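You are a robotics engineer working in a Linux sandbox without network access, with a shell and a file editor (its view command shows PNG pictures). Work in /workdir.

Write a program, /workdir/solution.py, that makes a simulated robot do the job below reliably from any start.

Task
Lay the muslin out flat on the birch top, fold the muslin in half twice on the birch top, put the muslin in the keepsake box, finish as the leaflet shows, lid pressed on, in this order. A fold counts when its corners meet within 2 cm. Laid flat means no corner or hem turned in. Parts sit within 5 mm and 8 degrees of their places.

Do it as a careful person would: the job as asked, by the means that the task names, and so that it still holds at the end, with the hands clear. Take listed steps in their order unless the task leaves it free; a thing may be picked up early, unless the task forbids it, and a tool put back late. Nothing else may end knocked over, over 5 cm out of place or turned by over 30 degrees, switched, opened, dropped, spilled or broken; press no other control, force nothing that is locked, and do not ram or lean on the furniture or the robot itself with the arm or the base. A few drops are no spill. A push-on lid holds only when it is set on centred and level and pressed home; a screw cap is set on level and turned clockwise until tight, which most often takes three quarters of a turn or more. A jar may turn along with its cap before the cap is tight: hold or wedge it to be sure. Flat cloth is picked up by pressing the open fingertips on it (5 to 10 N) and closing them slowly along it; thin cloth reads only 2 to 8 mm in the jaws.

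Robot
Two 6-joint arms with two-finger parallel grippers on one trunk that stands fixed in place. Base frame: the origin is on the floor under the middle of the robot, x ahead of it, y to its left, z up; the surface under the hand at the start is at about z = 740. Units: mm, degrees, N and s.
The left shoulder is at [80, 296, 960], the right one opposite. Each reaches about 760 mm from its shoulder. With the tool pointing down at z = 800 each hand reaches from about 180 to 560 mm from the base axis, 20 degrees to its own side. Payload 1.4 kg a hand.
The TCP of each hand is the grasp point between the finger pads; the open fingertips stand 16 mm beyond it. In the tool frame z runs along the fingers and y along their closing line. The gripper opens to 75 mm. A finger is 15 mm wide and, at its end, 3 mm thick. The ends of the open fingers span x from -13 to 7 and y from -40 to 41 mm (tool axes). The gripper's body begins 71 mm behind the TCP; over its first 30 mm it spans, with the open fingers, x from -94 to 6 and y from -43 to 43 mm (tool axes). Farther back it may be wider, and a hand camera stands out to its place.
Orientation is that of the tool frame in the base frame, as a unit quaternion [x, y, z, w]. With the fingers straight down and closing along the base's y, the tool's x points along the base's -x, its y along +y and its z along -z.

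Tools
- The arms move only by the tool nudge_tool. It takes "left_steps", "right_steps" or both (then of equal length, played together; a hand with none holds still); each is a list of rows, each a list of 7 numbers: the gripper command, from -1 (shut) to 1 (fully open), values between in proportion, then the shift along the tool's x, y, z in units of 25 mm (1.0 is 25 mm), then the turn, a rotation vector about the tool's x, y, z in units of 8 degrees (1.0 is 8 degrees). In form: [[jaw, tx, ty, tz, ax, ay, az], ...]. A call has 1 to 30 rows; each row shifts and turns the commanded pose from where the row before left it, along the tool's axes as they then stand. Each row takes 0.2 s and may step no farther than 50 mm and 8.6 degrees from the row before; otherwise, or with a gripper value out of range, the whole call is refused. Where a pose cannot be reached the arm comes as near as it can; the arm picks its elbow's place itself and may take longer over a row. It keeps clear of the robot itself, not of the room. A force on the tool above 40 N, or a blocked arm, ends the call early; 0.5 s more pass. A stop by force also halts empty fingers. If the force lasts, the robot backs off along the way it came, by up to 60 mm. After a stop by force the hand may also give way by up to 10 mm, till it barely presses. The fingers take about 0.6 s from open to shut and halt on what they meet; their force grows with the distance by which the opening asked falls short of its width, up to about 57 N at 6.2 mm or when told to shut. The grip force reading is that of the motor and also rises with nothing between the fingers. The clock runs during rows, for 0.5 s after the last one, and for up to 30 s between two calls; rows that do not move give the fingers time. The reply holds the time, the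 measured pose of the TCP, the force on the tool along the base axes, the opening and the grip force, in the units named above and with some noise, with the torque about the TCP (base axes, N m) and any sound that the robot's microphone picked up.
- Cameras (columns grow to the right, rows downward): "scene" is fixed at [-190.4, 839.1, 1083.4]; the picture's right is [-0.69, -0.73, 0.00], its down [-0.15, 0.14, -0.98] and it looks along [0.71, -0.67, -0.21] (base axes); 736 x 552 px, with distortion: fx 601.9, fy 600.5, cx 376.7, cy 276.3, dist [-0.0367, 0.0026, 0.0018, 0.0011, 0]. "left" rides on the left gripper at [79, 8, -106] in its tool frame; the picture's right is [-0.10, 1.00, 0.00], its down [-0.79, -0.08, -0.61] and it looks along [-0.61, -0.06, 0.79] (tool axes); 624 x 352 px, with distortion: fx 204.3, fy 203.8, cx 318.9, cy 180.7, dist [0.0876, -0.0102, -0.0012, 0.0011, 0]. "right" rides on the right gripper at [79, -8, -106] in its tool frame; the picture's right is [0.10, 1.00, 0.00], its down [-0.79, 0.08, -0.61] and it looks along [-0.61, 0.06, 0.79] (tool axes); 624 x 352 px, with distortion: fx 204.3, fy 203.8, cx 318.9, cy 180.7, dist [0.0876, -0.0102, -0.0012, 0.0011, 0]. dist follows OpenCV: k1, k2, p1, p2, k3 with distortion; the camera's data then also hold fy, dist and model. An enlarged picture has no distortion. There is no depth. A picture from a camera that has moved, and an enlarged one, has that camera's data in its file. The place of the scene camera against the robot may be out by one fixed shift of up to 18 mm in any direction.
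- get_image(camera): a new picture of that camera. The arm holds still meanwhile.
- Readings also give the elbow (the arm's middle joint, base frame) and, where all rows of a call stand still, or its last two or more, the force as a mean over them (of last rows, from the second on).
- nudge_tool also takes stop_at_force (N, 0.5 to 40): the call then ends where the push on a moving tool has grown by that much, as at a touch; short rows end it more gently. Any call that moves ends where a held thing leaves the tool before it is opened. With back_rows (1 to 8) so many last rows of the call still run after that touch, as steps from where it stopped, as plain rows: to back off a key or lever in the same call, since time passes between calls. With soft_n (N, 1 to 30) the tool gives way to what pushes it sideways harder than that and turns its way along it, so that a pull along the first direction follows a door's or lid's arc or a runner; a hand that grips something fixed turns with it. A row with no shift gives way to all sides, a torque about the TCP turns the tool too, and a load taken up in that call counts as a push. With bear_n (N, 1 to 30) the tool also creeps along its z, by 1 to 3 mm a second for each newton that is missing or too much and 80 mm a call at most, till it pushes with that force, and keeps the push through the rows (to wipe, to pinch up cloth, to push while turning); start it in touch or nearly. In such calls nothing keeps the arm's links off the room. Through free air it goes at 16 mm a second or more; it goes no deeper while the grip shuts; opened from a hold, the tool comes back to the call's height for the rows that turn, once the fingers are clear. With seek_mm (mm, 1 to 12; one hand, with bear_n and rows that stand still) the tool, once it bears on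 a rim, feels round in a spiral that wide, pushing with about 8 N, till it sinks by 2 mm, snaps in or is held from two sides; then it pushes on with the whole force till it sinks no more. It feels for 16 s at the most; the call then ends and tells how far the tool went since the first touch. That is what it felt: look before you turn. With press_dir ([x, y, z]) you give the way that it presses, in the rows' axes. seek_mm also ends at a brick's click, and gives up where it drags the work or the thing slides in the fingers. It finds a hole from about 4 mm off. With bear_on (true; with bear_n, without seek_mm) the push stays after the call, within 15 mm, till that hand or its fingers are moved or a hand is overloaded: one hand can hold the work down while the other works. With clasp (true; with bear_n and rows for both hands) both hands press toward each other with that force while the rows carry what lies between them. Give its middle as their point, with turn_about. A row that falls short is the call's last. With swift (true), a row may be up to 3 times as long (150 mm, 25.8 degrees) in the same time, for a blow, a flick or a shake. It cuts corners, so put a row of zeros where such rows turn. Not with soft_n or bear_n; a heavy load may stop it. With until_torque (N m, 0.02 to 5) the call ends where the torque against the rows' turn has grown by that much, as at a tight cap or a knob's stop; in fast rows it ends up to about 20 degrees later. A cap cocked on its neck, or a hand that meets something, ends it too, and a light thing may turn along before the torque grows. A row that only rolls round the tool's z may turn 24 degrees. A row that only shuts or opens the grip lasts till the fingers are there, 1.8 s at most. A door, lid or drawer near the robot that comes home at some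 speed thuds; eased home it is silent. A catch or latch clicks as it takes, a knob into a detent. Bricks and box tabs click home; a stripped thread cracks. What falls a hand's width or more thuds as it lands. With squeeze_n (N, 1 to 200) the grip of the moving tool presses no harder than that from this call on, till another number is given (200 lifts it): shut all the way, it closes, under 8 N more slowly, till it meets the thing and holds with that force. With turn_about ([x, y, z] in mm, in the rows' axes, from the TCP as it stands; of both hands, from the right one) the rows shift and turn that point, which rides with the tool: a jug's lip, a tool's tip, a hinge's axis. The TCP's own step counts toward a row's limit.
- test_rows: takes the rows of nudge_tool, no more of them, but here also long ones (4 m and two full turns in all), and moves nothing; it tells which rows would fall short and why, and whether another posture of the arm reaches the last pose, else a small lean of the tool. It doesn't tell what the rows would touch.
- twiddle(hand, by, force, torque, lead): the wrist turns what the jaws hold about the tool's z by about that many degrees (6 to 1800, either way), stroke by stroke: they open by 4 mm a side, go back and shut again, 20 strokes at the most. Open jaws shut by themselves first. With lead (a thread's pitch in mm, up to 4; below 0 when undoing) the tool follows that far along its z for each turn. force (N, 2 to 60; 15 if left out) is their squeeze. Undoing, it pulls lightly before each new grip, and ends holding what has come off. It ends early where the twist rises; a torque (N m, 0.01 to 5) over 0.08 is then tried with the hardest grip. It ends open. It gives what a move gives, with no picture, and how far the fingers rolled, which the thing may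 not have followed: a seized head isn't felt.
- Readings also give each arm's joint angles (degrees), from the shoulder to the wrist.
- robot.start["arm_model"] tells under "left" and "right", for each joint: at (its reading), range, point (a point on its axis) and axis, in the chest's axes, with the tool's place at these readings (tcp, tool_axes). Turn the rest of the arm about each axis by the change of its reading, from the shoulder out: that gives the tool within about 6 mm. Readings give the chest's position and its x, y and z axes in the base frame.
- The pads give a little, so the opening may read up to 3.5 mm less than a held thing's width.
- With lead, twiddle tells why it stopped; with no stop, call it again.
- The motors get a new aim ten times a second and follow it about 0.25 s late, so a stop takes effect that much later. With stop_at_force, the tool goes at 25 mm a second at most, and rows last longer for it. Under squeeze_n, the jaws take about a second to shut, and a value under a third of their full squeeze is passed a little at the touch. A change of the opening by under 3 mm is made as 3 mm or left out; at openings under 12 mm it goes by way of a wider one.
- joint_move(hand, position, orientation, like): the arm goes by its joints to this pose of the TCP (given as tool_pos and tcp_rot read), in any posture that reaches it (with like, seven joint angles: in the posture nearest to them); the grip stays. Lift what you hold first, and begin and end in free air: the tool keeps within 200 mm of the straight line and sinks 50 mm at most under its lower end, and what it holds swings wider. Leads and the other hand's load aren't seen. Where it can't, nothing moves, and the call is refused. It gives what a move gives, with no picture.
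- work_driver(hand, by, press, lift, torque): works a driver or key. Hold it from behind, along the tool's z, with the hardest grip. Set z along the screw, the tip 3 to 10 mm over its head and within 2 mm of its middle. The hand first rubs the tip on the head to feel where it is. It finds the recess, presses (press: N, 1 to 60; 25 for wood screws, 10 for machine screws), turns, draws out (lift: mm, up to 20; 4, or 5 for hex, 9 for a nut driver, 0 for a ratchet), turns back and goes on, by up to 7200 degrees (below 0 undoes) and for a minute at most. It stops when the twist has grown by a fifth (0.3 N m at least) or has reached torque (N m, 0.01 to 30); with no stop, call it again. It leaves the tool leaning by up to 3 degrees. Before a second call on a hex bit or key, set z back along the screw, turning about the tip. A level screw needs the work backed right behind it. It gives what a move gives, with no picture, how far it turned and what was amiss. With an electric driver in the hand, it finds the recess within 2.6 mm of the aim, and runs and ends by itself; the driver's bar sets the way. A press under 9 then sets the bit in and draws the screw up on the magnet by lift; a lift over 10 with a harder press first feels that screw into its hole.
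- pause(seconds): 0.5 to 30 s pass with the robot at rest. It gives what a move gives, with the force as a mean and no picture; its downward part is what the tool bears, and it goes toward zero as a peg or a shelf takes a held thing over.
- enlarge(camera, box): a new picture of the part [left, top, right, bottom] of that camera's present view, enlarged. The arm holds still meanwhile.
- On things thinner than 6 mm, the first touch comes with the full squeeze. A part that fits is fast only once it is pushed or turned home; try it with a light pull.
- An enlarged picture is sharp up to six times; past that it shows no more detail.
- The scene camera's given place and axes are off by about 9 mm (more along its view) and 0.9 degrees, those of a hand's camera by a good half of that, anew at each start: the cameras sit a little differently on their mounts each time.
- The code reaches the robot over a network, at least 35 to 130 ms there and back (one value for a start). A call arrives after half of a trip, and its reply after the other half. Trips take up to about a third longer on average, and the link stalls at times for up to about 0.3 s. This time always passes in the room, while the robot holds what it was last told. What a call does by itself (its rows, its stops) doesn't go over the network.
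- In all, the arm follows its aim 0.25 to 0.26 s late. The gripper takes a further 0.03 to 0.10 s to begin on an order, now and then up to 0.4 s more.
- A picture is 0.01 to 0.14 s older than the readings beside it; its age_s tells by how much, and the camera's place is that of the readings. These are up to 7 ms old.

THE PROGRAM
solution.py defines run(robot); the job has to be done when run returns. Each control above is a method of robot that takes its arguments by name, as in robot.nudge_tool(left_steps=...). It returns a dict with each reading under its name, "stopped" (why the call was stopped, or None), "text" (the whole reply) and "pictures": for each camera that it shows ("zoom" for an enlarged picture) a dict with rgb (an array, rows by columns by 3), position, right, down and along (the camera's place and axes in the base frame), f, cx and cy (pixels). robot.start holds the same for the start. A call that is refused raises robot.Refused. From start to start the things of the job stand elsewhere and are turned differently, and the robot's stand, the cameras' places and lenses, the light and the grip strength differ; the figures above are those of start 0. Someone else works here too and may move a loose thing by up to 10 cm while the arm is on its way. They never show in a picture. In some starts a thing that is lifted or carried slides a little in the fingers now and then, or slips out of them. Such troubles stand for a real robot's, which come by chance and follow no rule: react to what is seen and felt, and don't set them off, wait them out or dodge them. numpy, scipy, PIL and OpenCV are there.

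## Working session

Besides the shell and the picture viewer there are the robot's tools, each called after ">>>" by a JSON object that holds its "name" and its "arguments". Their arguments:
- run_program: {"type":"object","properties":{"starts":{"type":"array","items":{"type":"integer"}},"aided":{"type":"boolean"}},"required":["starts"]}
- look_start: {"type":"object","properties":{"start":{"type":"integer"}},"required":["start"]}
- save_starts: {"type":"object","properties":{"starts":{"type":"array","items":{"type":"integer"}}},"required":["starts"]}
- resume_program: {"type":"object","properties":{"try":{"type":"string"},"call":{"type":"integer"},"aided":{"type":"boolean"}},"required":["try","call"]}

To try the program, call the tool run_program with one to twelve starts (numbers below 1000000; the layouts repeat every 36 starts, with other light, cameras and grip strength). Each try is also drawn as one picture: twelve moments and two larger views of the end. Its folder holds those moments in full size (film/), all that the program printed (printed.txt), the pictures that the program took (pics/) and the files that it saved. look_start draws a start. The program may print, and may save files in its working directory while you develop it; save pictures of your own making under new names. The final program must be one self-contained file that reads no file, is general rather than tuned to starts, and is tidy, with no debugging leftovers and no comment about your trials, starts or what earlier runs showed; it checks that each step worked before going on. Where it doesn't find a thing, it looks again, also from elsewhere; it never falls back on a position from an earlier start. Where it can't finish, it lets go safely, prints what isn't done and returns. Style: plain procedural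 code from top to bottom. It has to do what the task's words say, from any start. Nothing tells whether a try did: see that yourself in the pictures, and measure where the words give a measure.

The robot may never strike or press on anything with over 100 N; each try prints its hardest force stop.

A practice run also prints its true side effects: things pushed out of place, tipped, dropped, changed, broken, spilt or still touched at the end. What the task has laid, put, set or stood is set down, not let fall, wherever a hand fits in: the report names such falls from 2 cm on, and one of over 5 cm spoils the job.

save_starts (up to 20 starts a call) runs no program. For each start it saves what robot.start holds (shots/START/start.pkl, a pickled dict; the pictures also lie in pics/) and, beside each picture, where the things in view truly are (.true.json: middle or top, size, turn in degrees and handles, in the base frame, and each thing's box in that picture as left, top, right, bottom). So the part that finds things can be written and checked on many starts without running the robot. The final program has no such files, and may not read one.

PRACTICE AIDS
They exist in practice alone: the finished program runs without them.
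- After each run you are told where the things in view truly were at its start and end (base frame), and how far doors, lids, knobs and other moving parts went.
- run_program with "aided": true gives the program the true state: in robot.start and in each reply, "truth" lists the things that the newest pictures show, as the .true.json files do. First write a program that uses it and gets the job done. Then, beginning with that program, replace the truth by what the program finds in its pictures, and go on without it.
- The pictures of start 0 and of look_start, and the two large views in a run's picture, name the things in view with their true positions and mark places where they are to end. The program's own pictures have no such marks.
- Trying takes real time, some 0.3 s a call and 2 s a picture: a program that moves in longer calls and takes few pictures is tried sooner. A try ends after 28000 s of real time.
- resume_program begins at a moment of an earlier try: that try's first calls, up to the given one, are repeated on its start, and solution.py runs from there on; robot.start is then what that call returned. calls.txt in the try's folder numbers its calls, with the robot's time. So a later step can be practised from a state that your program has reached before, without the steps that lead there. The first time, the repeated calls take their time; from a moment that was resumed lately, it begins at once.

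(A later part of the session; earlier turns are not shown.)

```bash
cd /workdir; cat src/p1_arm.py src/p2_see.py
```

```text
"""Lay out and fold the muslin, pack the keepsake box as the leaflet shows, and press its lid on.

Lengths are in mm and angles in degrees, in the base frame. A pose is (position, rotation matrix).
"""
import cv2
import numpy as np
from scipy.ndimage import map_coordinates
from scipy.spatial.transform import Rotation
from scipy.stats import theilslopes

HANDS = ('left', 'right')
SIDE = {'left': 1, 'right': -1}
X, Y, Z = np.eye(3)
TABLE = 740.
FINGERTIP = 16.
JOINT_RANGE = np.array([[-140, 140], [-88, 118], [16, 175], [-88, 88], [-88, 88], [-118, 118.]])
HAND_HULL = np.array([[79, 0, -106], [-94, -43, -71], [-94, 43, -71], [6, -43, -71], [6, 43, -71.]])
TRUNK_FRONT, TRUNK_TOP, TRUNK_SIDE = 190., 895., 505.

STATE = {}                                          # the robot and its newest readings
AIM = {}                                            # each hand's commanded pose, as the motors read
JAW = {}                                            # each hand's commanded opening
ERROR = {hand: np.zeros(15) for hand in HANDS}      # joint offsets, camera shift and turn, shoulder shift
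THINGS = {}                                         # the pose in which each thing was last seen


# ---------------------------------------------------------------- geometry

def turn(vector):
    return cv2.Rodrigues(np.radians(np.asarray(vector, float)))[0]


def turn_vector(rotation):
    return Rotation.from_matrix(rotation).as_rotvec(degrees=True)


def unit(vector):
    return vector / np.linalg.norm(vector)


def distance(a, b):
    return np.linalg.norm(np.asarray(a)[..., :2] - np.asarray(b)[..., :2], axis=-1)


def bearing(vector):
    return np.degrees(np.arctan2(vector[1], vector[0]))


def heading(yaw):
    return turn(yaw * Z)[:, 0]


def wrap(angle, period=360):
    return (angle + period / 2) % period - period / 2


def at_height(point, z):
    return np.array([point[0], point[1], z], float)


def placed(points, pose):
    return np.asarray(points) @ pose[1].T + pose[0]


def downward(yaw=0., pitch=0., roll=0.):
    """A tool that points down, faces along yaw, and has its fingertips swung forward by pitch."""
    return turn(yaw * Z) @ turn(-pitch * Y) @ turn(roll * X) @ np.diag([-1., 1., -1.])


# ---------------------------------------------------------------- kinematics

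def shoulder(hand):
    return np.array([60., 300. * SIDE[hand], 960.])


def azimuth(hand, point):
    return bearing(np.asarray(point)[:2] - shoulder(hand)[:2])


def tool_pose(hand, q):
    rotation = turn(q[0] * Z)
    position = shoulder(hand) + rotation @ [20, 0, 0]
    for angle, link in zip(q[1:4], ([0, 0, 264.2], [-59.8, 0, 245], [0, 0, 73.8])):
        rotation = rotation @ turn(angle * Y)
        position = position + rotation @ link
    rotation = rotation @ turn(q[4] * X) @ turn(q[5] * Z)
    return position + rotation @ [44.1, 0, 166.6], rotation


def joints(hand, pose):
    """The joint angles for a pose; beyond the arm's length, those of the stretched arm."""
    position, rotation = pose
    wrist = position - rotation @ [44.1, 0, 166.6] - shoulder(hand)
    swing = bearing(wrist)
    local = turn(-swing * Z) @ rotation
    side = np.degrees(np.arcsin(-local[1, 2]))
    pitch = np.degrees(np.arctan2(local[0, 2], local[2, 2])) % 360
    roll = bearing((turn(-side * X) @ turn(-pitch * Y) @ local)[:, 0])
    out = np.hypot(*wrist[:2]) - 20 - 73.8 * np.sin(np.radians(pitch))
    up = wrist[2] - 73.8 * np.cos(np.radians(pitch))
    bend = np.arccos(np.clip((out ** 2 + up ** 2 - 264.2 ** 2 - 252.2 ** 2) / (2 * 264.2 * 252.2), -1, 1))
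    upper = np.degrees(np.arctan2(out, up) - np.arctan2(252.2 * np.sin(bend), 264.2 + 252.2 * np.cos(bend)))
    elbow = np.degrees(bend) + 13.72
    return np.array([swing, upper, elbow, pitch - upper - elbow, side, roll])


def forearm_reach(hand, pose):
    """How far ahead the end of the forearm stands."""
    swing, upper, elbow = np.radians(joints(hand, pose)[:3] - [0, 0, 13.72])
    return shoulder(hand)[0] + np.cos(swing) * (20 + 264.2 * np.sin(upper) + 252.2 * np.sin(upper + elbow))


def slack(q, error):
    """How far the joints truly stand from their readings: fixed offsets and the elbow's sag."""
    return error[:6] + [0, 0, .55 * np.sin(np.radians(q[1] + q[2] - 14)), 0, 0, 0]


def true_pose(hand, q, error=None):
    error = ERROR[hand] if error is None else error
    position, rotation = tool_pose(hand, q + slack(q, error))
    return position + error[12:], rotation


def read_joints(hand, pose):
    q = joints(hand, (pose[0] - ERROR[hand][12:], pose[1]))
    return q - slack(q, ERROR[hand])


def reachable(hand, pose, margin=3.):
    q, hull = read_joints(hand, pose), placed(HAND_HULL, pose)
    return bool(np.all(q > JOINT_RANGE[:, 0] + margin) and np.all(q < JOINT_RANGE[:, 1] - margin) and q[2] > 35
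                and np.all((hull[:, 0] > TRUNK_FRONT + margin) | (hull[:, 2] > TRUNK_TOP) | (abs(hull[:, 1]) > TRUNK_SIDE)))


def leaning(hand, position, rotation):
    """That pose, leant as little as the arm needs to reach it, and drawn toward its resting pose if that is not enough."""
    for part in np.arange(0, 1, .05):
        point, axes = between((np.asarray(position, float), rotation), rest_pose(hand), part)
        for lean in sorted(range(-24, 70, 2), key=abs):
            pose = point, turn(lean * heading(azimuth(hand, point) - 90)) @ axes
            if reachable(hand, pose):
                return pose
    return rest_pose(hand)


def pitched(hand, ends, yaw, least=0):
    """The pose with the fingers' ends at that point, closing level, and pitched as little as the arm needs."""
    for pitch in range(least, 50, 2):
        rotation = downward(yaw, pitch)
        pose = ends - rotation @ [0, 0, FINGERTIP], rotation
        if reachable(hand, pose, 5) and reachable(hand, (pose[0] + 25 * Z, rotation), 2):
            return pose
    return None


def raised(hand, pose, height):
    return leaning(hand, pose[0] + height * Z, pose[1])


# ---------------------------------------------------------------- motion

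def reading(hand):
    reply = STATE['reply']
    return np.array(reply[hand + '_tool_pos'], float), Rotation.from_quat(reply[hand + '_tcp_rot']).as_matrix()


def where(hand):
    return true_pose(hand, joints(hand, reading(hand)))


def aimed(hand):
    return true_pose(hand, joints(hand, AIM[hand]))


def opening(hand):
    return STATE['reply'][hand + '_gripper_width']


def step_count(a, b, step, spin=None):
    angle = np.linalg.norm(turn_vector(a[1].T @ b[1]))
    return max(1, int(np.ceil(max(np.linalg.norm(b[0] - a[0]) / step, angle / (spin or min(7.5, step / 4 + 2))))))


def between(a, b, part):
    return a[0] + (b[0] - a[0]) * part, a[1] @ turn(turn_vector(a[1].T @ b[1]) * part)


def route(hand, a, b, step=40., count=None):
    """Poses along the straight line from a to b; by way of the joints where that is out of reach."""
    count = count or step_count(a, b, step)
    path = [between(a, b, (i + 1) / count) for i in range(count)]
    if all(reachable(hand, pose, .5) for pose in path[:-1]):
        return path
    first, last = read_joints(hand, a), read_joints(hand, b)
    while True:
        path = [true_pose(hand, first + (last - first) * (i + 1) / count) for i in range(count)]
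        if all(step_count(u, v, step) == 1 for u, v in zip([a] + path, path)):
            return path
        count += 1


def rows_for(paths, jaw):
    """The rows that take the hands along their paths; long steps are split, and AIM and JAW follow."""
    rows = {hand: [] for hand in paths}
    JAW.update({} if jaw is None else dict.fromkeys(paths, float(jaw)))
    for i in range(max(len(path) for path in paths.values())):
        legs = {hand: (AIM[hand], tool_pose(hand, read_joints(hand, path[min(i, len(path) - 1)])))
                for hand, path in paths.items()}
        count = max(step_count(*leg, 48, 8.3) for leg in legs.values())
        for hand, leg in legs.items():
            for part in np.arange(1, count + 1) / count:
                (position, rotation), AIM[hand] = AIM[hand], between(*leg, part)
                step = np.r_[rotation.T @ (AIM[hand][0] - position) / 25, turn_vector(rotation.T @ AIM[hand][1]) / 8]
                rows[hand].append([JAW[hand] / 37.5 - 1] + np.round(step, 6).tolist())
    return rows


def send(rows, **options):
    """Has the hands run their rows, and listens for the lid. False if they were stopped on the way."""
    reply = STATE['reply'] = STATE['robot'].nudge_tool(**{hand + '_steps': rows[hand] for hand in rows}, **options)
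    STATE['snapped'] = 'pop' not in reply['text'] and ('snap' in reply['text'] or STATE.get('snapped'))
    if not reply['stopped'] and 'as far as' not in reply['text']:
        return True
    for hand in rows:
        AIM[hand] = reading(hand)
        if not reply['stopped']:
            renew_aim(hand)
    return False


def play(paths, jaw=None, rest=0, **options):
    """Runs the hands along paths of true poses. False if they were stopped on the way."""
    rows = rows_for({hand: path + path[-1:] * rest for hand, path in paths.items()}, jaw)
    return all(send({hand: rows[hand][first:first + 30] for hand in rows}, **options)
               for first in range(0, max(map(len, rows.values())), 30))


def renew_aim(hand):
    """Gives the robot the hand's aim outright, after rows that it could not follow to their end."""
    try:
        STATE['reply'] = STATE['robot'].joint_move(hand=hand, position=AIM[hand][0].tolist(),
                                                   orientation=Rotation.from_matrix(AIM[hand][1]).as_quat().tolist())
    except STATE['robot'].Refused:
        pass


def move(hand, *poses, step=40., jaw=None, rest=0, **options):
    path = [aimed(hand)]
    for pose in poses:
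        path += route(hand, path[-1], pose, step)
    return play({hand: path[1:]}, jaw, rest, **options)


def shift(hand, offset, **options):
    position, rotation = aimed(hand)
    return move(hand, leaning(hand, position + offset, rotation), **options)


def move_both(poses, step=40., jaw=None, rest=0, count=None, **options):
    count = count or max(step_count(aimed(hand), pose, step) for hand, pose in poses.items())
    paths = {hand: route(hand, aimed(hand), pose, step, count) for hand, pose in poses.items()}
    return play(paths, jaw, rest, **options)


def corrected(hand, pose, gain=.85):
    """The hand's aim, moved on by what the hand still lacks of that pose."""
    (position, rotation), aim = where(hand), aimed(hand)
    return aim[0] + gain * (pose[0] - position), turn(gain * turn_vector(pose[1] @ rotation.T)) @ aim[1]


def home_in(poses, tolerance=2.5, rounds=3):
    for _ in range(rounds):
        off = {hand: pose for hand, pose in poses.items() if np.linalg.norm(pose[0] - where(hand)[0]) > tolerance}
        if not off:
            return
        move_both({hand: corrected(hand, pose) for hand, pose in off.items()}, step=15)


def grip(hands, width):
    """Sets the fingers to that opening, with the arms at rest."""
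    JAW.update(dict.fromkeys(hands, float(width)))
    send({hand: [[width / 37.5 - 1, 0, 0, 0, 0, 0, 0]] for hand in hands})


def rest_pose(hand):
    return np.array([280., 300. * SIDE[hand], 980.]), downward()


def park(hand, **options):
    move(hand, leaning(hand, *rest_pose(hand)), **options)


# ---------------------------------------------------------------- pictures

BALANCE = {}                                        # colour gains that give the wood one hue in both cameras
MOUNT = {}                                          # each camera's given pose in its tool's axes


def balance_colours(hand, rgb):
    pixels = cv2.blur(rgb.astype(np.float32), (3, 3)).reshape(-1, 3) + 4
    red, blue = np.log(pixels[:, 0] / pixels[:, 1]), np.log(pixels[:, 2] / pixels[:, 1])
    warm = (pixels[:, 0] > 70) & (red > .1) & (blue < -.2)
    warm &= blue < np.median(blue[warm])
    gains = np.exp([.17 - np.median(red[warm]), 0, -.33 - np.median(blue[warm])])
    BALANCE[hand] = (gains / np.median(pixels[warm, 1])).astype(np.float32)


def as_view(hand, shot):
    position, rotation = reading(hand)
    axes = np.array([shot['right'], shot['down'], shot['along']]).T
    return {'hand': hand, 'rgb': shot['rgb'] * BALANCE[hand], 'joints': joints(hand, reading(hand)),
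            'mount': (rotation.T @ (shot['position'] - position), rotation.T @ axes),
            'focal': np.array([shot['f'], shot.get('fy', shot['f'])]), 'centre': np.array([shot['cx'], shot['cy']]),
            'dist': np.array(shot.get('dist', np.zeros(5)), float)}


def picture(hand):
    return as_view(hand, STATE['robot'].get_image(camera=hand)['pictures'][hand])


def camera(view, error=None, play_in_joints=0):
    error = ERROR[view['hand']] if error is None else error
    position, rotation = true_pose(view['hand'], view['joints'] + play_in_joints, error)
    return position + rotation @ (view['mount'][0] + error[6:9]), rotation @ view['mount'][1] @ turn(error[9:12])


def project(view, points, eye=None):
    """Where points show in the picture; far outside it for those that the lens does not take in."""
    position, rotation = eye or camera(view)
    local = (points - position) @ rotation
    u, v = np.moveaxis(local[..., :2] / np.maximum(local[..., 2:], 1e-3), -1, 0)
    k1, k2, p1, p2, k3 = view['dist']
    r = np.minimum(u * u + v * v, 6)
    gain = 1 + r * (k1 + r * (k2 + r * k3))
    bent = [u * gain + 2 * p1 * u * v + p2 * (r + 2 * u * u), v * gain + p1 * (r + 2 * v * v) + 2 * p2 * u * v]
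    return np.stack(bent, -1) * view['focal'] + view['centre']


def sample(image, pixels, outside=0.):
    return map_coordinates(image, [pixels[..., 1], pixels[..., 0]], order=1, cval=outside, output=float)


def colour(view, name):
    """A map of the picture that is positive where it shows that colour."""
    if name not in view:
        r, g, b = np.moveaxis(cv2.GaussianBlur(view['rgb'], (0, 0), .7) + .03, -1, 0)
        red, blue = np.log(r / g), np.log(b / g)
        view[name] = {
            'dark': lambda: .36 - np.maximum(np.maximum(r, g), b),
            'blue': lambda: np.minimum(blue - red - .12, blue + .02),
            'green': lambda: np.minimum(-red - .04, .04 - blue),
            'red': lambda: red - blue / 2 - .62,
            'pink': lambda: np.minimum(red - .28, blue + .08),
            'wood': lambda: np.minimum(np.minimum(red - .03, .4 - red), -blue - .14),
            'white': lambda: .16 - np.hypot(red - .01, blue + .05),
            'grey': lambda: .2 - np.hypot(red + .05, blue - .02),
        }[name]()
        if name != 'dark':
            view[name] = np.minimum(view[name], .1 - colour(view, 'dark'))
    return view[name]


def ground(middle, size, z, step):
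    """A level grid of points about middle; its rows go along x and its columns along y."""
    spans = [middle[i] + np.arange(-size[i] / 2, size[i] / 2 + step / 2, step) for i in range(2)]
    xs, ys = np.meshgrid(*spans, indexing='ij')
    return np.dstack([xs, ys, np.full_like(xs, z)])


# ---------------------------------------------------------------- fitting shapes to outlines

def cuboid(size, spacing=6.):
    """Points on a cuboid's edges, each with the edge's direction and the normals of its two faces."""
    low, high = np.array([[-size[0] / 2, -size[1] / 2, 0], [size[0] / 2, size[1] / 2, size[2]]])
    axes, edges = np.eye(3), []
    for along, a, b in ((0, 1, 2), (1, 0, 2), (2, 0, 1)):
        for sign_a, sign_b in ((-1, -1), (-1, 1), (1, -1), (1, 1)):
            corner = np.where(axes[a] * sign_a + axes[b] * sign_b > 0, high, low)
            for run in np.arange(spacing / 2, size[along] - 1, spacing):
                edges.append([corner + axes[along] * run, axes[along], axes[a] * sign_a, axes[b] * sign_b])
    return np.array(edges)


def top_edges(edges):
    """Those edges of an upright shape that run round its top, made to count from every side."""
    top = edges[edges[:, 3, 2] + edges[:, 2, 2] > .5]
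    return np.stack([top[:, 0], top[:, 1], 0 * top[:, 1] + Z, (top[:, 2] + top[:, 3] - Z) / 10 - Z], 1)


SIZE = {'box': (208, 208, 70), 'lid': (216, 216, 20), 'tray': (56, 199, 20), 'tin': (41, 41, 25), 'brick': (45, 25, 24)}
SYMMETRY = {'box': 90, 'lid': 90, 'tray': 180, 'tin': 15, 'brick': 180}
COLOUR = {'box': 'blue', 'lid': 'blue', 'tray': 'white', 'tin': 'grey', 'brick': 'red'}
EDGES = {'box': cuboid(SIZE['box']), 'lid': cuboid(SIZE['lid']), 'brick': cuboid((44, 24, 23.5), 2.),
         'tray': top_edges(cuboid(SIZE['tray'], 3.)),
         'tin': top_edges(np.array([[20.1 * heading(a) + 25 * Z, heading(a + 90), heading(a), Z] for a in range(0, 360, 6)]))}
CONTRASTS = {                                       # other colours, and a mix of channels that falls toward them
    'blue': [(('wood', 'white'), (-1, 0, 1))],
    'white': [(('wood', 'white'), (0, 0, 1)), (('blue', 'green'), (1, 0, 0))],
    'grey': [(('wood',), (-1, 0, 1)), (('white', 'blue', 'green'), (1, 0, 0))],
    'red': [(('wood', 'white', 'blue', 'green'), (1, -1, 0))]}


def outline(view, edges, pose, eye):
    """Those edge points that bound the shape in this view: the points, their pixels and outward normals."""
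    points = placed(edges[:, 0], pose)
    along, face_a, face_b = (edges[:, i] @ pose[1].T for i in (1, 2, 3))
    pixels = project(view, points, eye)
    keep = np.sum((eye[0] - points) * face_a, 1) * np.sum((eye[0] - points) * face_b, 1) < 0
    keep &= np.all((pixels > 4) & (pixels < np.array(view['rgb'].shape[1::-1]) - 5), 1)
    points, pixels = points[keep], pixels[keep]
    normals = (project(view, points + along[keep], eye) - pixels)[:, ::-1] * [1, -1]
    outward = project(view, points + (face_a + face_b)[keep], eye) - pixels
    normals *= (np.sign(np.sum(normals * outward, 1)) / np.linalg.norm(normals, axis=1))[:, None]
    return edges[keep, 0], pixels, normals


def borders(view, expected, inner, outer, weights, reach):
    """Moves each outline point along its normal to where the inner colour meets an outer one."""
    points, pixels, normals = expected
    offsets = np.arange(-reach - 2.5, reach + 2.6, .5)
    line = pixels[:, None] + offsets[:, None] * normals[:, None]
    level = sample(view['rgb'] @ np.float32(weights), line)
    fall = level[:, 3:-7] - level[:, 7:-3]
    beyond = np.max([sample(colour(view, name), line) for name in outer], 0)
    valid = (sample(colour(view, inner), line)[:, :-10] > 0) & (beyond[:, 10:] > 0) & (fall > .05)
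    offsets, rows = offsets[5:-5], np.arange(len(points))[:, None]
    best = np.argmax(fall * valid * (1 - .4 * abs(offsets) / reach), 1)[:, None]
    near = np.clip(best + np.arange(-2, 3), 0, len(offsets) - 1)
    share = np.maximum(fall[rows, near] - fall[rows, best] / 2, 1e-9)
    found = pixels + normals * (np.sum(offsets[near] * share, 1) / share.sum(1))[:, None]
    keep = valid[rows, best].ravel()
    return points[keep], found[keep], normals[keep]


def seen_borders(view, name, pose, eye, reach):
    sunk = name == 'brick' and over('box', pose[0]) and 25 < pose[0][2] - TABLE < 50
    expected = outline(view, EDGES[name][EDGES[name][:, 0, 2] >= 18 * sunk], pose, eye)
    found = [borders(view, expected, COLOUR[name], *contrast, reach) for contrast in CONTRASTS[COLOUR[name]]]
    return [np.concatenate(part) for part in zip(*found)]


def gaps(view, seen, pose, eye):
    points, pixels, normals = seen
    return np.sum((project(view, placed(points, pose), eye) - pixels) * normals, 1)


def improve(misfit, x, scale):
    """One least-squares step. misfit gives gaps, of which the wide ones count less, and doubts in units of one."""
    gap, doubt = misfit(x)
    errors = np.r_[gap, doubt]
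    slopes = np.array([np.concatenate(misfit(x + nudge)) - errors for nudge in np.eye(len(x)) * 1e-3]) / 1e-3
    weights = np.r_[.3 / (scale ** 2 + gap ** 2), np.ones(len(doubt))]
    return x - np.linalg.solve((slopes * weights) @ slopes.T, slopes @ (weights * errors))


def nudged(pose, change):
    return pose[0] + change[:3], turn(change[3:6]) @ pose[1]


# ---------------------------------------------------------------- calibration

CALIBRATION_POSES = {                               # x, y, z, yaw, pitch, roll
    'left': [(290, 340, 990, -60, 30, 0), (290, 200, 1020, -80, -10, 20), (310, 280, 890, -80, 0, 30),
             (310, 120, 890, -60, 10, 30), (290, -30, 960, 20, -15, -10), (300, 70, 890, 40, -10, -30),
             (310, 340, 920, 70, -20, -30)],
    'right': [(290, -170, 890, -60, -20, 20), (300, 10, 890, -30, 0, -10), (320, 0, 950, 0, 10, 0),
              (380, -10, 960, 30, 10, 10), (300, -90, 900, 70, 30, -20), (260, -270, 970, 80, 20, 0),
              (290, -300, 900, 30, 20, 20)]}
BACKLASH = [.2, .08, .08, .15, .15, .15]
FINGER_ENDS = np.array([[5.3, -39.8, FINGERTIP], [5.3, 39.8, FINGERTIP]])


def square_matches(view, grid, step):
    """For each yaw and place on the grid, how well a blue square of the lid's size fits the view there."""
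    pixels = project(view, grid)
    evidence = np.float32(sample(colour(view, 'blue'), pixels) > 0) - (sample(colour(view, 'wood'), pixels) > 0)
    local = ground((0, 0), (360, 360), 0, step)
    matches = []
    for yaw in range(0, 90, 5):
        size = np.max(abs(local @ turn(yaw * Z)), -1)
        pattern = np.float32(size < 108) - 1.5 * np.float32((size > 112) & (size < 135))
        matches.append(cv2.filter2D(evidence, -1, pattern / np.sum(size < 108), borderType=cv2.BORDER_CONSTANT))
    return np.array(matches)


def rough_squares(views):
    """Rough poses of the two blue squares on the table: the box, which stands to the left, and the lid."""
    grid = ground((380, 0), (560, 1160), TABLE + 40, 8.)
    matches = np.array([square_matches(view, grid, 8.) for view in views])
    total, poses = np.maximum(matches.max(1), 0).sum(0), []
    for _ in range(2):
        middle = grid.reshape(-1, 3)[total.argmax()]
        yaw = 5. * np.maximum(matches[:, :, distance(grid, middle) < 50].max(2), 0).sum(0).argmax()
        poses.append((at_height(middle, TABLE), turn(wrap(yaw, 90) * Z)))
        total[distance(grid, middle) < 210] = 0
    return sorted(poses, key=lambda pose: -pose[0][1])


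def finger_ends(views):
    """The pixels of the open fingers' ends, which stand still while the background changes."""
    zoom = 4
    level = np.percentile([view['rgb'][..., 0] for view in views], 70, axis=0).astype(np.float32)
    level = cv2.resize(level, None, fx=zoom, fy=zoom, interpolation=cv2.INTER_CUBIC)
    ends = []
    for guess in project(views[0], FINGER_ENDS, views[0]['mount']):
        left, top = ((guess - 30) * zoom).astype(int)
        window = level[top:top + 60 * zoom, left:left + 60 * zoom]
        dark = np.uint8(window < (np.percentile(window, 3) + np.percentile(window, 65)) / 2)
        _, labels, stats, _ = cv2.connectedComponentsWithStats(dark)
        rows, columns = np.nonzero(labels == 1 + stats[1:, 4].argmax())
        ends.append([columns[rows <= rows.min() + zoom].mean() + left, rows.min() + top])
    return (np.array(ends) + .5) / zoom - .5


def fit_arms(views):
    """Finds both arms' errors, and the poses of box and lid, that explain all views. Gives the worst view's gap."""
    rough = rough_squares(views)
    own = {hand: [view for view in views if view['hand'] == hand] for hand in HANDS}
    ends = {hand: finger_ends(own[hand]) for hand in HANDS}
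    arm = [.7, .7, 1, 2.5, 2.5, 2.5, 6, 6, 6, .4, .4, .4, 15, 6, 4]
    spread = np.r_[arm, arm, [50, 50, .7, .01, .01, 15], [50, 50, 6, 2, 2, 15], BACKLASH * len(views)]
    x = np.zeros(len(spread))

    def unpack(x):
        errors = {'left': x[:15], 'right': x[15:30]}
        eyes = [camera(view, errors[view['hand']], play) for view, play in zip(views, x[42:].reshape(-1, 6))]
        return errors, [nudged(rough[0], x[30:36]), nudged(rough[1], x[36:42])], eyes

    def arm_doubts(hand, error):
        """The fingers' ends show where they are, and the readings are right within millimetres at rest."""
        view, q = own[hand][0], joints(hand, rest_pose(hand))
        eye = view['mount'][0] + error[6:9], view['mount'][1] @ turn(error[9:12])
        return np.r_[(project(view, FINGER_ENDS, eye) - ends[hand]).ravel() / .6,
                     (true_pose(hand, q, error)[0] - tool_pose(hand, q)[0]) / 4]

    def view_gaps(x):
        _, poses, eyes = unpack(x)
        return [np.concatenate([gaps(view, part, pose, eye) for part, pose in zip(both, poses)])
                for view, both, eye in zip(views, seen, eyes)]

    def misfit(x):
        return np.concatenate(view_gaps(x)), np.r_[x / spread, arm_doubts('left', x[:15]), arm_doubts('right', x[15:30])]

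    for reach in (40, 30, 22, 15, 9, 5, 3, 3):
        _, poses, eyes = unpack(x)
        seen = [[seen_borders(view, name, pose, eye, reach) for name, pose in zip(('box', 'lid'), poses)]
                for view, eye in zip(views, eyes)]
        x = improve(misfit, x, reach / 5)
    errors, (THINGS['box'], THINGS['lid']), _ = unpack(x)
    ERROR.update(errors)
    return max(np.median(abs(gap)) if len(gap) > 15 else np.inf for gap in view_gaps(x))


def calibrate():
    for _ in range(3):
        views = []
        for hand in HANDS:
            ERROR[hand] = np.zeros(15)
            park(hand, jaw=75)
        for hand in HANDS:
            for pose in CALIBRATION_POSES[hand]:
                move(hand, (np.array(pose[:3], float), downward(*pose[3:])), rest=2)
                views.append(picture(hand))
            park(hand)
        if fit_arms(views) < .5:
            return
    raise RuntimeError('the box and its lid were not found')


def begin(robot):
    STATE.update(robot=robot, reply=robot.start)
    for hand in HANDS:
        AIM[hand], JAW[hand] = reading(hand), 75.
        balance_colours(hand, robot.start['pictures'][hand]['rgb'])
        MOUNT[hand] = as_view(hand, robot.start['pictures'][hand])['mount']
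```

```bash
cd /workdir; cat -n src/p3_cloth.py | sed -n 1,330p
```

```text
     1	
     2	
     3	# ---------------------------------------------------------------- room for the hands
     4	
     5	MUSLIN = 271.
     6	HAND_BODY = np.array([[-44, 0, z] + 50 * heading(a) for a in range(0, 360, 30) for z in (-71, -120, -166)]
     7	                     + [[x, y, z] for x in (55, 100) for y in (-28, 28) for z in (-95, -125)])
     8	FINGER_PROFILE = [(6, -70), (6, 16), (-5, 16), (-39, -24), (-55, -35), (-94, -46)]
     9	FINGER = np.vstack([np.linspace([a[0], 0, a[1]], [b[0], 0, b[1]], 9) for a, b in zip(FINGER_PROFILE, FINGER_PROFILE[1:])])
    10	BLOCKS = [('box', (101 * x, 101 * y, 35), (4 + 100 * abs(y), 4 + 100 * abs(x), 35)) for x, y in ((1, 0), (-1, 0), (0, 1), (0, -1))]
    11	BLOCKS += [(name, (0, 0, SIZE[name][2] / 2), np.divide(SIZE[name], 2)) for name in ('lid', 'tray', 'tin', 'brick')]
    12	
    13	
    14	def clear(pose, width=56, margin=10, taken=None):
    15	    """Whether a hand in that pose stays off the wall, the leaflets and all things but the one to be taken."""
    16	    points = placed(np.vstack([HAND_BODY, FINGER + (width / 2 + 2) * Y, FINGER - (width / 2 + 2) * Y]), pose)
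    17	    ahead, left, up = (points - STATE['home'][0]).T
    18	    if np.any((left < margin - 812 + 34 * (up > 170)) | (ahead > 265 + up / 2) & (abs(left + 220) > 195)):
    19	        return False
    20	    return not any(np.all(abs((points - THINGS[name][0]) @ THINGS[name][1] - middle) < np.add(half, margin), 1).any()
    21	                   for name, middle, half in BLOCKS if name != taken and name in THINGS)
    22	
    23	
    24	def apart(poses):
    25	    left, right = (placed(np.vstack([HAND_BODY, [[0, -30, FINGERTIP], [0, 30, FINGERTIP]]]), poses[hand]) for hand in HANDS)
    26	    return np.linalg.norm(left[:, None] - right, axis=-1).min() > 45
    27	
    28	
    29	def lane(forward=0., left=0., z=TABLE):
    30	    """A point of the free lane between box and lid, measured from the middle of its near end."""
    31	    return at_height(STATE['lane'] + [forward, left, 0], z)
    32	
    33	
    34	# ---------------------------------------------------------------- seeing the muslin
    35	
    36	def muslin_outline(views, middle):
    37	    """Points 2 mm apart round the part of the table that some view shows green and none shows bare."""
    38	    grid = ground(middle, (640, 840), TABLE + 2, 1.5)
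    39	    pixels = [project(view, grid) for view in views]
    40	    green, wood = (np.any([sample(colour(view, name), at) > 0 for view, at in zip(views, pixels)], 0)
    41	                   for name in ('green', 'wood'))
    42	    mask = cv2.morphologyEx(np.uint8(green & ~wood), cv2.MORPH_OPEN, np.ones((3, 3), np.uint8))
    43	    contours = cv2.findContours(mask, cv2.RETR_EXTERNAL, cv2.CHAIN_APPROX_NONE)[0]
    44	    if not contours or max(map(cv2.contourArea, contours)) < 1500:
    45	        return None
    46	    cells = max(contours, key=cv2.contourArea)[:, 0]
    47	    points = grid[cells[:, 1], cells[:, 0], :2]
    48	    points = (points + np.roll(points, 1, 0) + np.roll(points, -1, 0)) / 3
    49	    run = np.r_[0, np.cumsum(distance(points[1:], points[:-1]))]
    50	    along = np.arange(0, run[-1], 2)
    51	    return np.stack([np.interp(along, run, points[:, 0]), np.interp(along, run, points[:, 1]), 0 * along + TABLE], 1)
    52	
    53	
    54	def see_muslin():
    55	    for height, aside in ((1020, 150), (1100, 260)):
    56	        move_both({hand: leaning(hand, lane(120, aside * SIDE[hand], height), downward(-80 * SIDE[hand], 12))
    57	                   for hand in HANDS}, jaw=75, rest=2)
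    58	        views = [picture(hand) for hand in HANDS]
    59	        edge = muslin_outline(views, lane(120))
    60	        if edge is not None:
    61	            grid = ground(lane(300), (200, 500), TABLE + 5, 5.)
    62	            pink = np.any([sample(colour(view, 'pink'), project(view, grid)) > 0 for view in views], 0)
    63	            STATE['shirt'] = grid[cv2.erode(np.uint8(pink), np.ones((2, 2), np.uint8)) > 0]
    64	            return views, edge
    65	    raise RuntimeError('the muslin is not to be seen')
    66	
    67	
    68	def spread(edge):
    69	    """The share of the muslin's area that its outline covers."""
    70	    return cv2.contourArea(np.float32(edge[:, :2])) / MUSLIN ** 2
    71	
    72	
    73	def filled(edge, grid):
    74	    """Which points of the grid lie within the outline."""
    75	    cells = (edge - grid[0, 0])[:, 1::-1] / (grid[1, 0, 0] - grid[0, 0, 0])
    76	    return cv2.fillPoly(np.zeros(grid.shape[:2], np.uint8), [np.int32(cells + .5)], 1)
    77	
    78	
    79	def tips(views, edge):
    80	    """The outline's tips: place, way inward, and doubt that it is a free corner, which is sharp and unshaded."""
    81	    def angles(steps):
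    82	        a, b = ((np.roll(edge, s, 0) - edge)[:, :2] @ [1, 1j] for s in (steps, -steps))
    83	        return np.degrees(np.angle(a / b)) % 360, np.angle(a / abs(a) + b / abs(b), deg=True)
    84	
    85	    (wide, inward), (fine, _) = angles(15), angles(5)
    86	    if np.mean(wide) > 180:
    87	        wide, fine = 360 - wide, 360 - fine
    88	    sharpest = np.min([np.roll(wide + fine, s) for s in range(-12, 13)], 0)
    89	    grid = ground(edge.mean(0), (460, 460), TABLE + 2, 2.)
    90	    inside = grid[cv2.erode(filled(edge, grid), np.ones((5, 5), np.uint8)) > 0]
    91	    levels = [sample(view['rgb'][..., 1], project(view, inside)) for view in views]
    92	    light = np.min([level / (np.percentile(level, 70) + .01) for level in levels], 0)
    93	    found = []
    94	    for i in np.nonzero((wide + fine == sharpest) & (wide < 140))[0]:
    95	        shade = 1 - np.percentile(np.r_[light[distance(inside, edge[i]) < 40], 1], 5)
    96	        doubt = max(wide[i] - 95, 0) / 20 + max(fine[i] - 120, 0) / 30 + 3 * np.clip(shade - .1, 0, .5)
    97	        found.append((edge[i], heading(inward[i]), doubt))
    98	    return found
    99	
   100	
   101	def rectangle(edge, about=0.):
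   102	    """The pose, with a yaw near that given, and the length and width of the rectangle that encloses the outline."""
   103	    middle, size, yaw = cv2.minAreaRect(np.float32(edge[:, :2]))
   104	    size = np.array(size if abs(wrap(yaw - about, 180)) < 45 else size[::-1])
   105	    return (at_height(middle, TABLE), turn((about + wrap(yaw - about, 90)) * Z)), size
   106	
   107	
   108	def corners(edge, about=0., part=.9):
   109	    """Where the outline's sides, taken along that part of their length, would meet: place, way inward, and shortfall."""
   110	    pose, size = rectangle(edge, about)
   111	    local, found = ((edge - pose[0]) @ pose[1])[:, :2], {}
   112	    for end in (-1, 1):
   113	        for hand in HANDS:
   114	            depth, sides = .5 - local * [end, SIDE[hand]] / size, []
   115	            for across, along in (depth.T, depth.T[::-1]):
   116	                line = cv2.fitLine(np.float32(local[(across < .25) & (along > .1) & (along < part)]), cv2.DIST_L1, 0, .01, .01).ravel()
   117	                sides.append(np.cross([*line[2:], 1], [*(line[2:] + line[:2]), 1]))
   118	            meeting = np.cross(*sides)
   119	            point, inward = placed([*meeting[:2] / meeting[2], 0], pose), -unit(pose[1] @ [end, SIDE[hand], 0])
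   120	            found[end, hand] = point, inward, np.min((edge - point) @ inward)
   121	    return found
   122	
   123	
   124	def is_square(edge):
   125	    size = rectangle(edge)[1]
   126	    return spread(edge) > .85 and size.min() > MUSLIN - 20 and size.max() < MUSLIN + 25
   127	
   128	
   129	def stands_up(view, spot, shade):
   130	    """Whether a corner at that spot stands up, which puts its inner face in shade."""
   131	    grid = ground(spot, (90, 90), TABLE + 2, 1.)
   132	    pixels = project(view, grid)
   133	    green = cv2.erode(np.uint8(sample(colour(view, 'green'), pixels) > 0), np.ones((5, 5), np.uint8)) > 0
   134	    level, near = sample(view['rgb'][..., 1], pixels), green & (distance(grid, spot) < 30)
   135	    return near.sum() > 100 and np.percentile(level[near], 3) < shade * np.median(level[green])
   136	
   137	
   138	def hem_rolled(views, edge):
   139	    """Whether the muslin lies about square but its near hem stands up or lies on top, which throws a dark band along it."""
   140	    (_, rotation), (length, width) = rectangle(edge)
   141	    if not (length > 180 and 245 < width < 295 and spread(edge) * MUSLIN ** 2 > .86 * length * width and rotation[0, 0] > .94):
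   142	        return False
   143	    found = corners(edge)
   144	    left, right = (found[-1, hand][0] for hand in HANDS)
   145	    grid = np.linspace(left, right, 30)[2:-2, None] + np.outer(range(2, 70, 2), unit(np.cross(left - right, Z))) + 2 * Z
   146	    levels = np.array([sample(view['rgb'][..., 1], project(view, grid)) for view in views])
   147	    band = np.median(np.min(levels[..., :-5].min(-1) / (levels[..., -5:].mean(-1) + .01), 0))
   148	    short = np.mean([distance(found[-1, hand][0], found[1, hand][0]) for hand in HANDS]) < MUSLIN - 9
   149	    return band < (.85 if short else .77)
   150	
   151	
   152	def flaw(edge):
   153	    """By about how much the muslin falls short of the full square with four sharp corners."""
   154	    gaps = [gap - limit for part, limit in ((.9, 13), (.35, 10.5)) for _, _, gap in corners(edge, 0, part).values()]
   155	    return max(*gaps, 170 * (.97 - spread(edge)))
   156	
   157	
   158	# ---------------------------------------------------------------- handling the muslin
   159	
   160	LAY = [(70, 296), (45, 294), (22, 290), (8, 284), (0, 278), (0, 274), (0, 272), (0, 272), (0, 272), (25, 265),
   161	       (50, 258), (78, 249), (106, 236), (135, 217), (163, 192), (191, 162), (219, 131), (247, 99), (275, 68)]
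   162	LEAN = 30.
   163	SCOOPS = (1.4, .2, 2.6, -.8)                        # by how many degrees the outer finger is dipped for a pinch at a hem
   164	MISSES = {hand: [0, 1.5, 2.2, 2.7] for hand in HANDS}
   165	LOOKS = iter(range(80))                             # the looks that may be spent on flattening, over the whole job
   166	UNCURL = [(6, 20, 15), (28, 42, 35), (60, 60, 58), (94, 75, 75), (60, 58, 60), (30, 38, 45), (4, 18, 40)]
   167	UNROLL = [(0, 30, 8), (15, 52, 20), (40, 70, 30), (70, 72, 40), (95, 58, 40),
   168	          (70, 72, 40), (40, 68, 35), (15, 56, 30), (-2, 46, 30), (-12, 40, 30)]
   169	FIRST_FOLD = [(0, 151), (12, 143), (30, 137), (50, 131), (70, 124), (90, 115), (110, 103),
   170	              (130, 88), (150, 69), (170, 47), (186, 27)]
   171	
   172	
   173	def pinch_pose(hand, spot, yaw, pitch, roll=0):
   174	    rotation = downward(yaw, pitch, roll)
   175	    pose = spot - rotation @ [np.clip(pitch, -5, 5), 0, FINGERTIP], rotation
   176	    fits = reachable(hand, pose, 5) and reachable(hand, (pose[0] + 25 * Z, rotation), 2) and clear(pose)
   177	    off_shirt = all(np.all(distance(STATE['shirt'], spot + run * rotation[:, 1]) > 22) for run in (-20, 0, 20))
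   178	    return pose if fits and off_shirt else None
   179	
   180	
   181	def scoop(hand):
   182	    """The dip that has served this hand best."""
   183	    return SCOOPS[np.argmin(MISSES[hand])]
   184	
   185	
   186	def corner_pinch(hand, tip, yaw, pitch, depth):
   187	    """The pose in which one finger lands inside that tip and the other, a little lower, beyond its edge."""
   188	    point, inward = tip[:2]
   189	    side = np.sign(heading(yaw + 90) @ inward)
   190	    return pinch_pose(hand, point + 20 * inward + (depth - 14) * side * heading(yaw + 90), yaw, pitch, scoop(hand) * side)
   191	
   192	
   193	def facing_poses(pose_for, axis=90.):
   194	    """Of the poses that pose_for(hand, yaw, pitch) offers, those in which the hands best face each other."""
   195	    options = {}
   196	    for hand in HANDS:
   197	        tries = [(2 * splay ** 2 + pitch ** 2, pose_for(hand, axis - 90 - 88 * SIDE[hand] + splay, pitch))
   198	                 for splay in (-45, -30, -15, 0, 15, 30, 45) for pitch in range(8, 45, 6)]
   199	        options[hand] = [option for option in tries if option[1]]
   200	    pairs = [(a + b, {'left': left, 'right': right}) for a, left in options['left'] for b, right in options['right']]
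   201	    return next((poses for _, poses in sorted(pairs, key=lambda pair: pair[0]) if apart(poses)), None)
   202	
   203	
   204	def pair_poses(ends, depth):
   205	    return facing_poses(lambda hand, yaw, pitch: corner_pinch(hand, ends[hand], yaw, pitch, depth),
   206	                        bearing(ends['left'][0] - ends['right'][0]))
   207	
   208	
   209	def single_pose(hand, spot, inward, dip=0):
   210	    """The most upright pose with the fingers' ends at that spot, closing about along inward, with the outer one dipped."""
   211	    tries = [(splay, pitch, flip) for splay in (0, -15, 15, -30, 30) for pitch in range(-16, 41, 8) for flip in (-90, 90)]
   212	    for splay, pitch, flip in sorted(tries, key=lambda option: 9 * option[0] ** 2 + option[1] ** 2):
   213	        yaw = bearing(inward) + flip + splay
   214	        pose = abs(wrap(yaw - azimuth(hand, spot))) < 100 and pinch_pose(hand, spot, yaw, pitch, -dip * flip / 90)
   215	        if pose:
   216	            return pose
   217	    return None
   218	
   219	
   220	def holding(hand):
   221	    return JAW[hand] == 0 and opening(hand) > .5
   222	
   223	
   224	def lift(hands, height, **options):
   225	    return move_both({hand: raised(hand, aimed(hand), height) for hand in hands}, **options)
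   226	
   227	
   228	def press_down(poses):
   229	    """Lowers the hands onto the table at these poses, and keeps them true to them until they press on it."""
   230	    heights = []
   231	    while len(heights) < 4 or len(heights) < 11 and np.any(np.subtract(heights[-4], heights[-1]) > 2):
   232	        aims = {}
   233	        for hand, pose in poses.items():
   234	            position, rotation = corrected(hand, pose)
   235	            aims[hand] = at_height(position, max(aimed(hand)[0][2] - 9, where(hand)[0][2] - 16)), rotation
   236	        move_both(aims, step=6)
   237	        heights.append([where(hand)[0][2] for hand in poses])
   238	
   239	
   240	def close_on_cloth(hands, top_only):
   241	    """Shuts the fingers in their smallest steps, which gathers all layers, or in one, which gathers the top one."""
   242	    steps = [0] if top_only else [*np.linspace(38, 12, 9)[1:], 0]
   243	    JAW.update(dict.fromkeys(hands, 0.))
   244	    send({hand: [[step / 37.5 - 1, 0, 0, 0, 0, 0, 0] for step in steps] for hand in hands})
   245	
   246	
   247	def pinch(poses, top_only=False, weight=0):
   248	    """Presses the open fingertips on the cloth and closes them along it. True if every hand holds some.
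   249	
   250	    With a weight, the outcome counts for or against the dip that each hand has used.
   251	    """
   252	    near = {hand: (position + 14 * Z, rotation) for hand, (position, rotation) in poses.items()}
   253	    move_both({hand: raised(hand, pose, 100) for hand, pose in poses.items()}, jaw=38)
   254	    if move_both(near, step=25):
   255	        home_in(near, 2, 2)
   256	        aims = {hand: aimed(hand) for hand in poses}
   257	        press_down(poses)
   258	        close_on_cloth(poses, top_only)
   259	        move_both(aims, step=12)
   260	        for hand in poses:
   261	            used = np.argmin(MISSES[hand])
   262	            MISSES[hand][used] = max(MISSES[hand][used] + weight * (-.4 if holding(hand) else 1), 0)
   263	    if all(map(holding, poses)):
   264	        return True
   265	    grip(poses, 45)
   266	    lift(poses, 110, step=30)
   267	    return False
   268	
   269	
   270	def let_go(hands, away):
   271	    """Opens the fingers a little and draws them off the cloth that way and up."""
   272	    grip(hands, 30)
   273	    paths = {}
   274	    for hand in hands:
   275	        position, rotation = aimed(hand)
   276	        room = next((run for run in range(25, 0, -5) if reachable(hand, (position + run * away + 26 * Z, rotation))), 0)
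   277	        paths[hand] = [leaning(hand, position + min(run, room) * away + rise * Z, rotation)
   278	                       for run, rise in ((8, 6), (16, 14), (22, 26), (25, 45), (25, 75), (25, 110))]
   279	    play(paths)
   280	
   281	
   282	def abreast(middle, half, lean=0., axis=90.):
   283	    """Poses of the hands facing each other across middle, with the fingers leant forward as far as they can be."""
   284	    poses, least = {}, int(np.clip(max((120 - half) * .55, (295 - middle[0]) * .35), 8, 42))
   285	    for hand in HANDS:
   286	        point, yaw = middle + SIDE[hand] * half * heading(axis), axis - 90 - 85 * SIDE[hand]
   287	        tries = ((point, turn(-angle * heading(axis)) @ downward(yaw, pitch)) for angle in np.linspace(lean, 0, 12)
   288	                 for pitch in range(least, least + (23 if point[2] < 800 and not lean else 1), 2))
   289	        poses[hand] = (next((pose for pose in tries if reachable(hand, pose, 5)), None)
   290	                       or leaning(hand, point, downward(yaw, least)))
   291	    return poses
   292	
   293	
   294	def glide(poses, **options):
   295	    return play({hand: [pair[hand] for pair in poses] for hand in HANDS}, **options)
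   296	
   297	
   298	def span():
   299	    return distance(where('left')[0], where('right')[0])
   300	
   301	
   302	def hang(tension):
   303	    """Lifts the muslin and draws the hands apart until it is taut between them. Gives half of their distance."""
   304	    lift(HANDS, 45)
   305	    first = {hand: aimed(hand) for hand in HANDS}
   306	    start, axis = (first['left'][0] + first['right'][0]) / 2, bearing(first['left'][0] - first['right'][0])
   307	    half, end, poses = min(span() / 2, 120), lane(215, 0, TABLE + 292), []
   308	    last = abreast(end, half)
   309	    for part in np.linspace(0, 1, 11)[1:]:
   310	        middle = at_height(start + part * (end - start), start[2] + part ** .6 * (end[2] - start[2]))
   311	        poses.append({hand: leaning(hand, middle + SIDE[hand] * half * heading(axis + part * (90 - axis)),
   312	                                    between(first[hand], last[hand], part)[1]) for hand in HANDS})
   313	    glide(poses, rest=1)
   314	    lag = min(2 * half - span(), 0)
   315	    while half < 136 and 2 * half - span() < tension + lag and all(map(holding, HANDS)):
   316	        half += 5
   317	        move_both(abreast(end, half))
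   318	    return span() / 2
   319	
   320	
   321	def lay(half):
   322	    """Lets the hanging muslin down while the hands draw it toward the robot, so that its lower hem trails."""
   323	    glide([abreast(lane(335 - run, 0, TABLE + z), half, LEAN * np.clip((run - 100) / 120, 0, 1)) for run, z in LAY])
   324	    poses = abreast(lane(39, 0, TABLE + 44), half - 4, LEAN)
   325	    move_both(poses, step=15)
   326	    home_in(poses, 4, 1)
   327	    let_go(HANDS, -X)
   328	
   329	
   330	def corner_pairs(views, edge):
```

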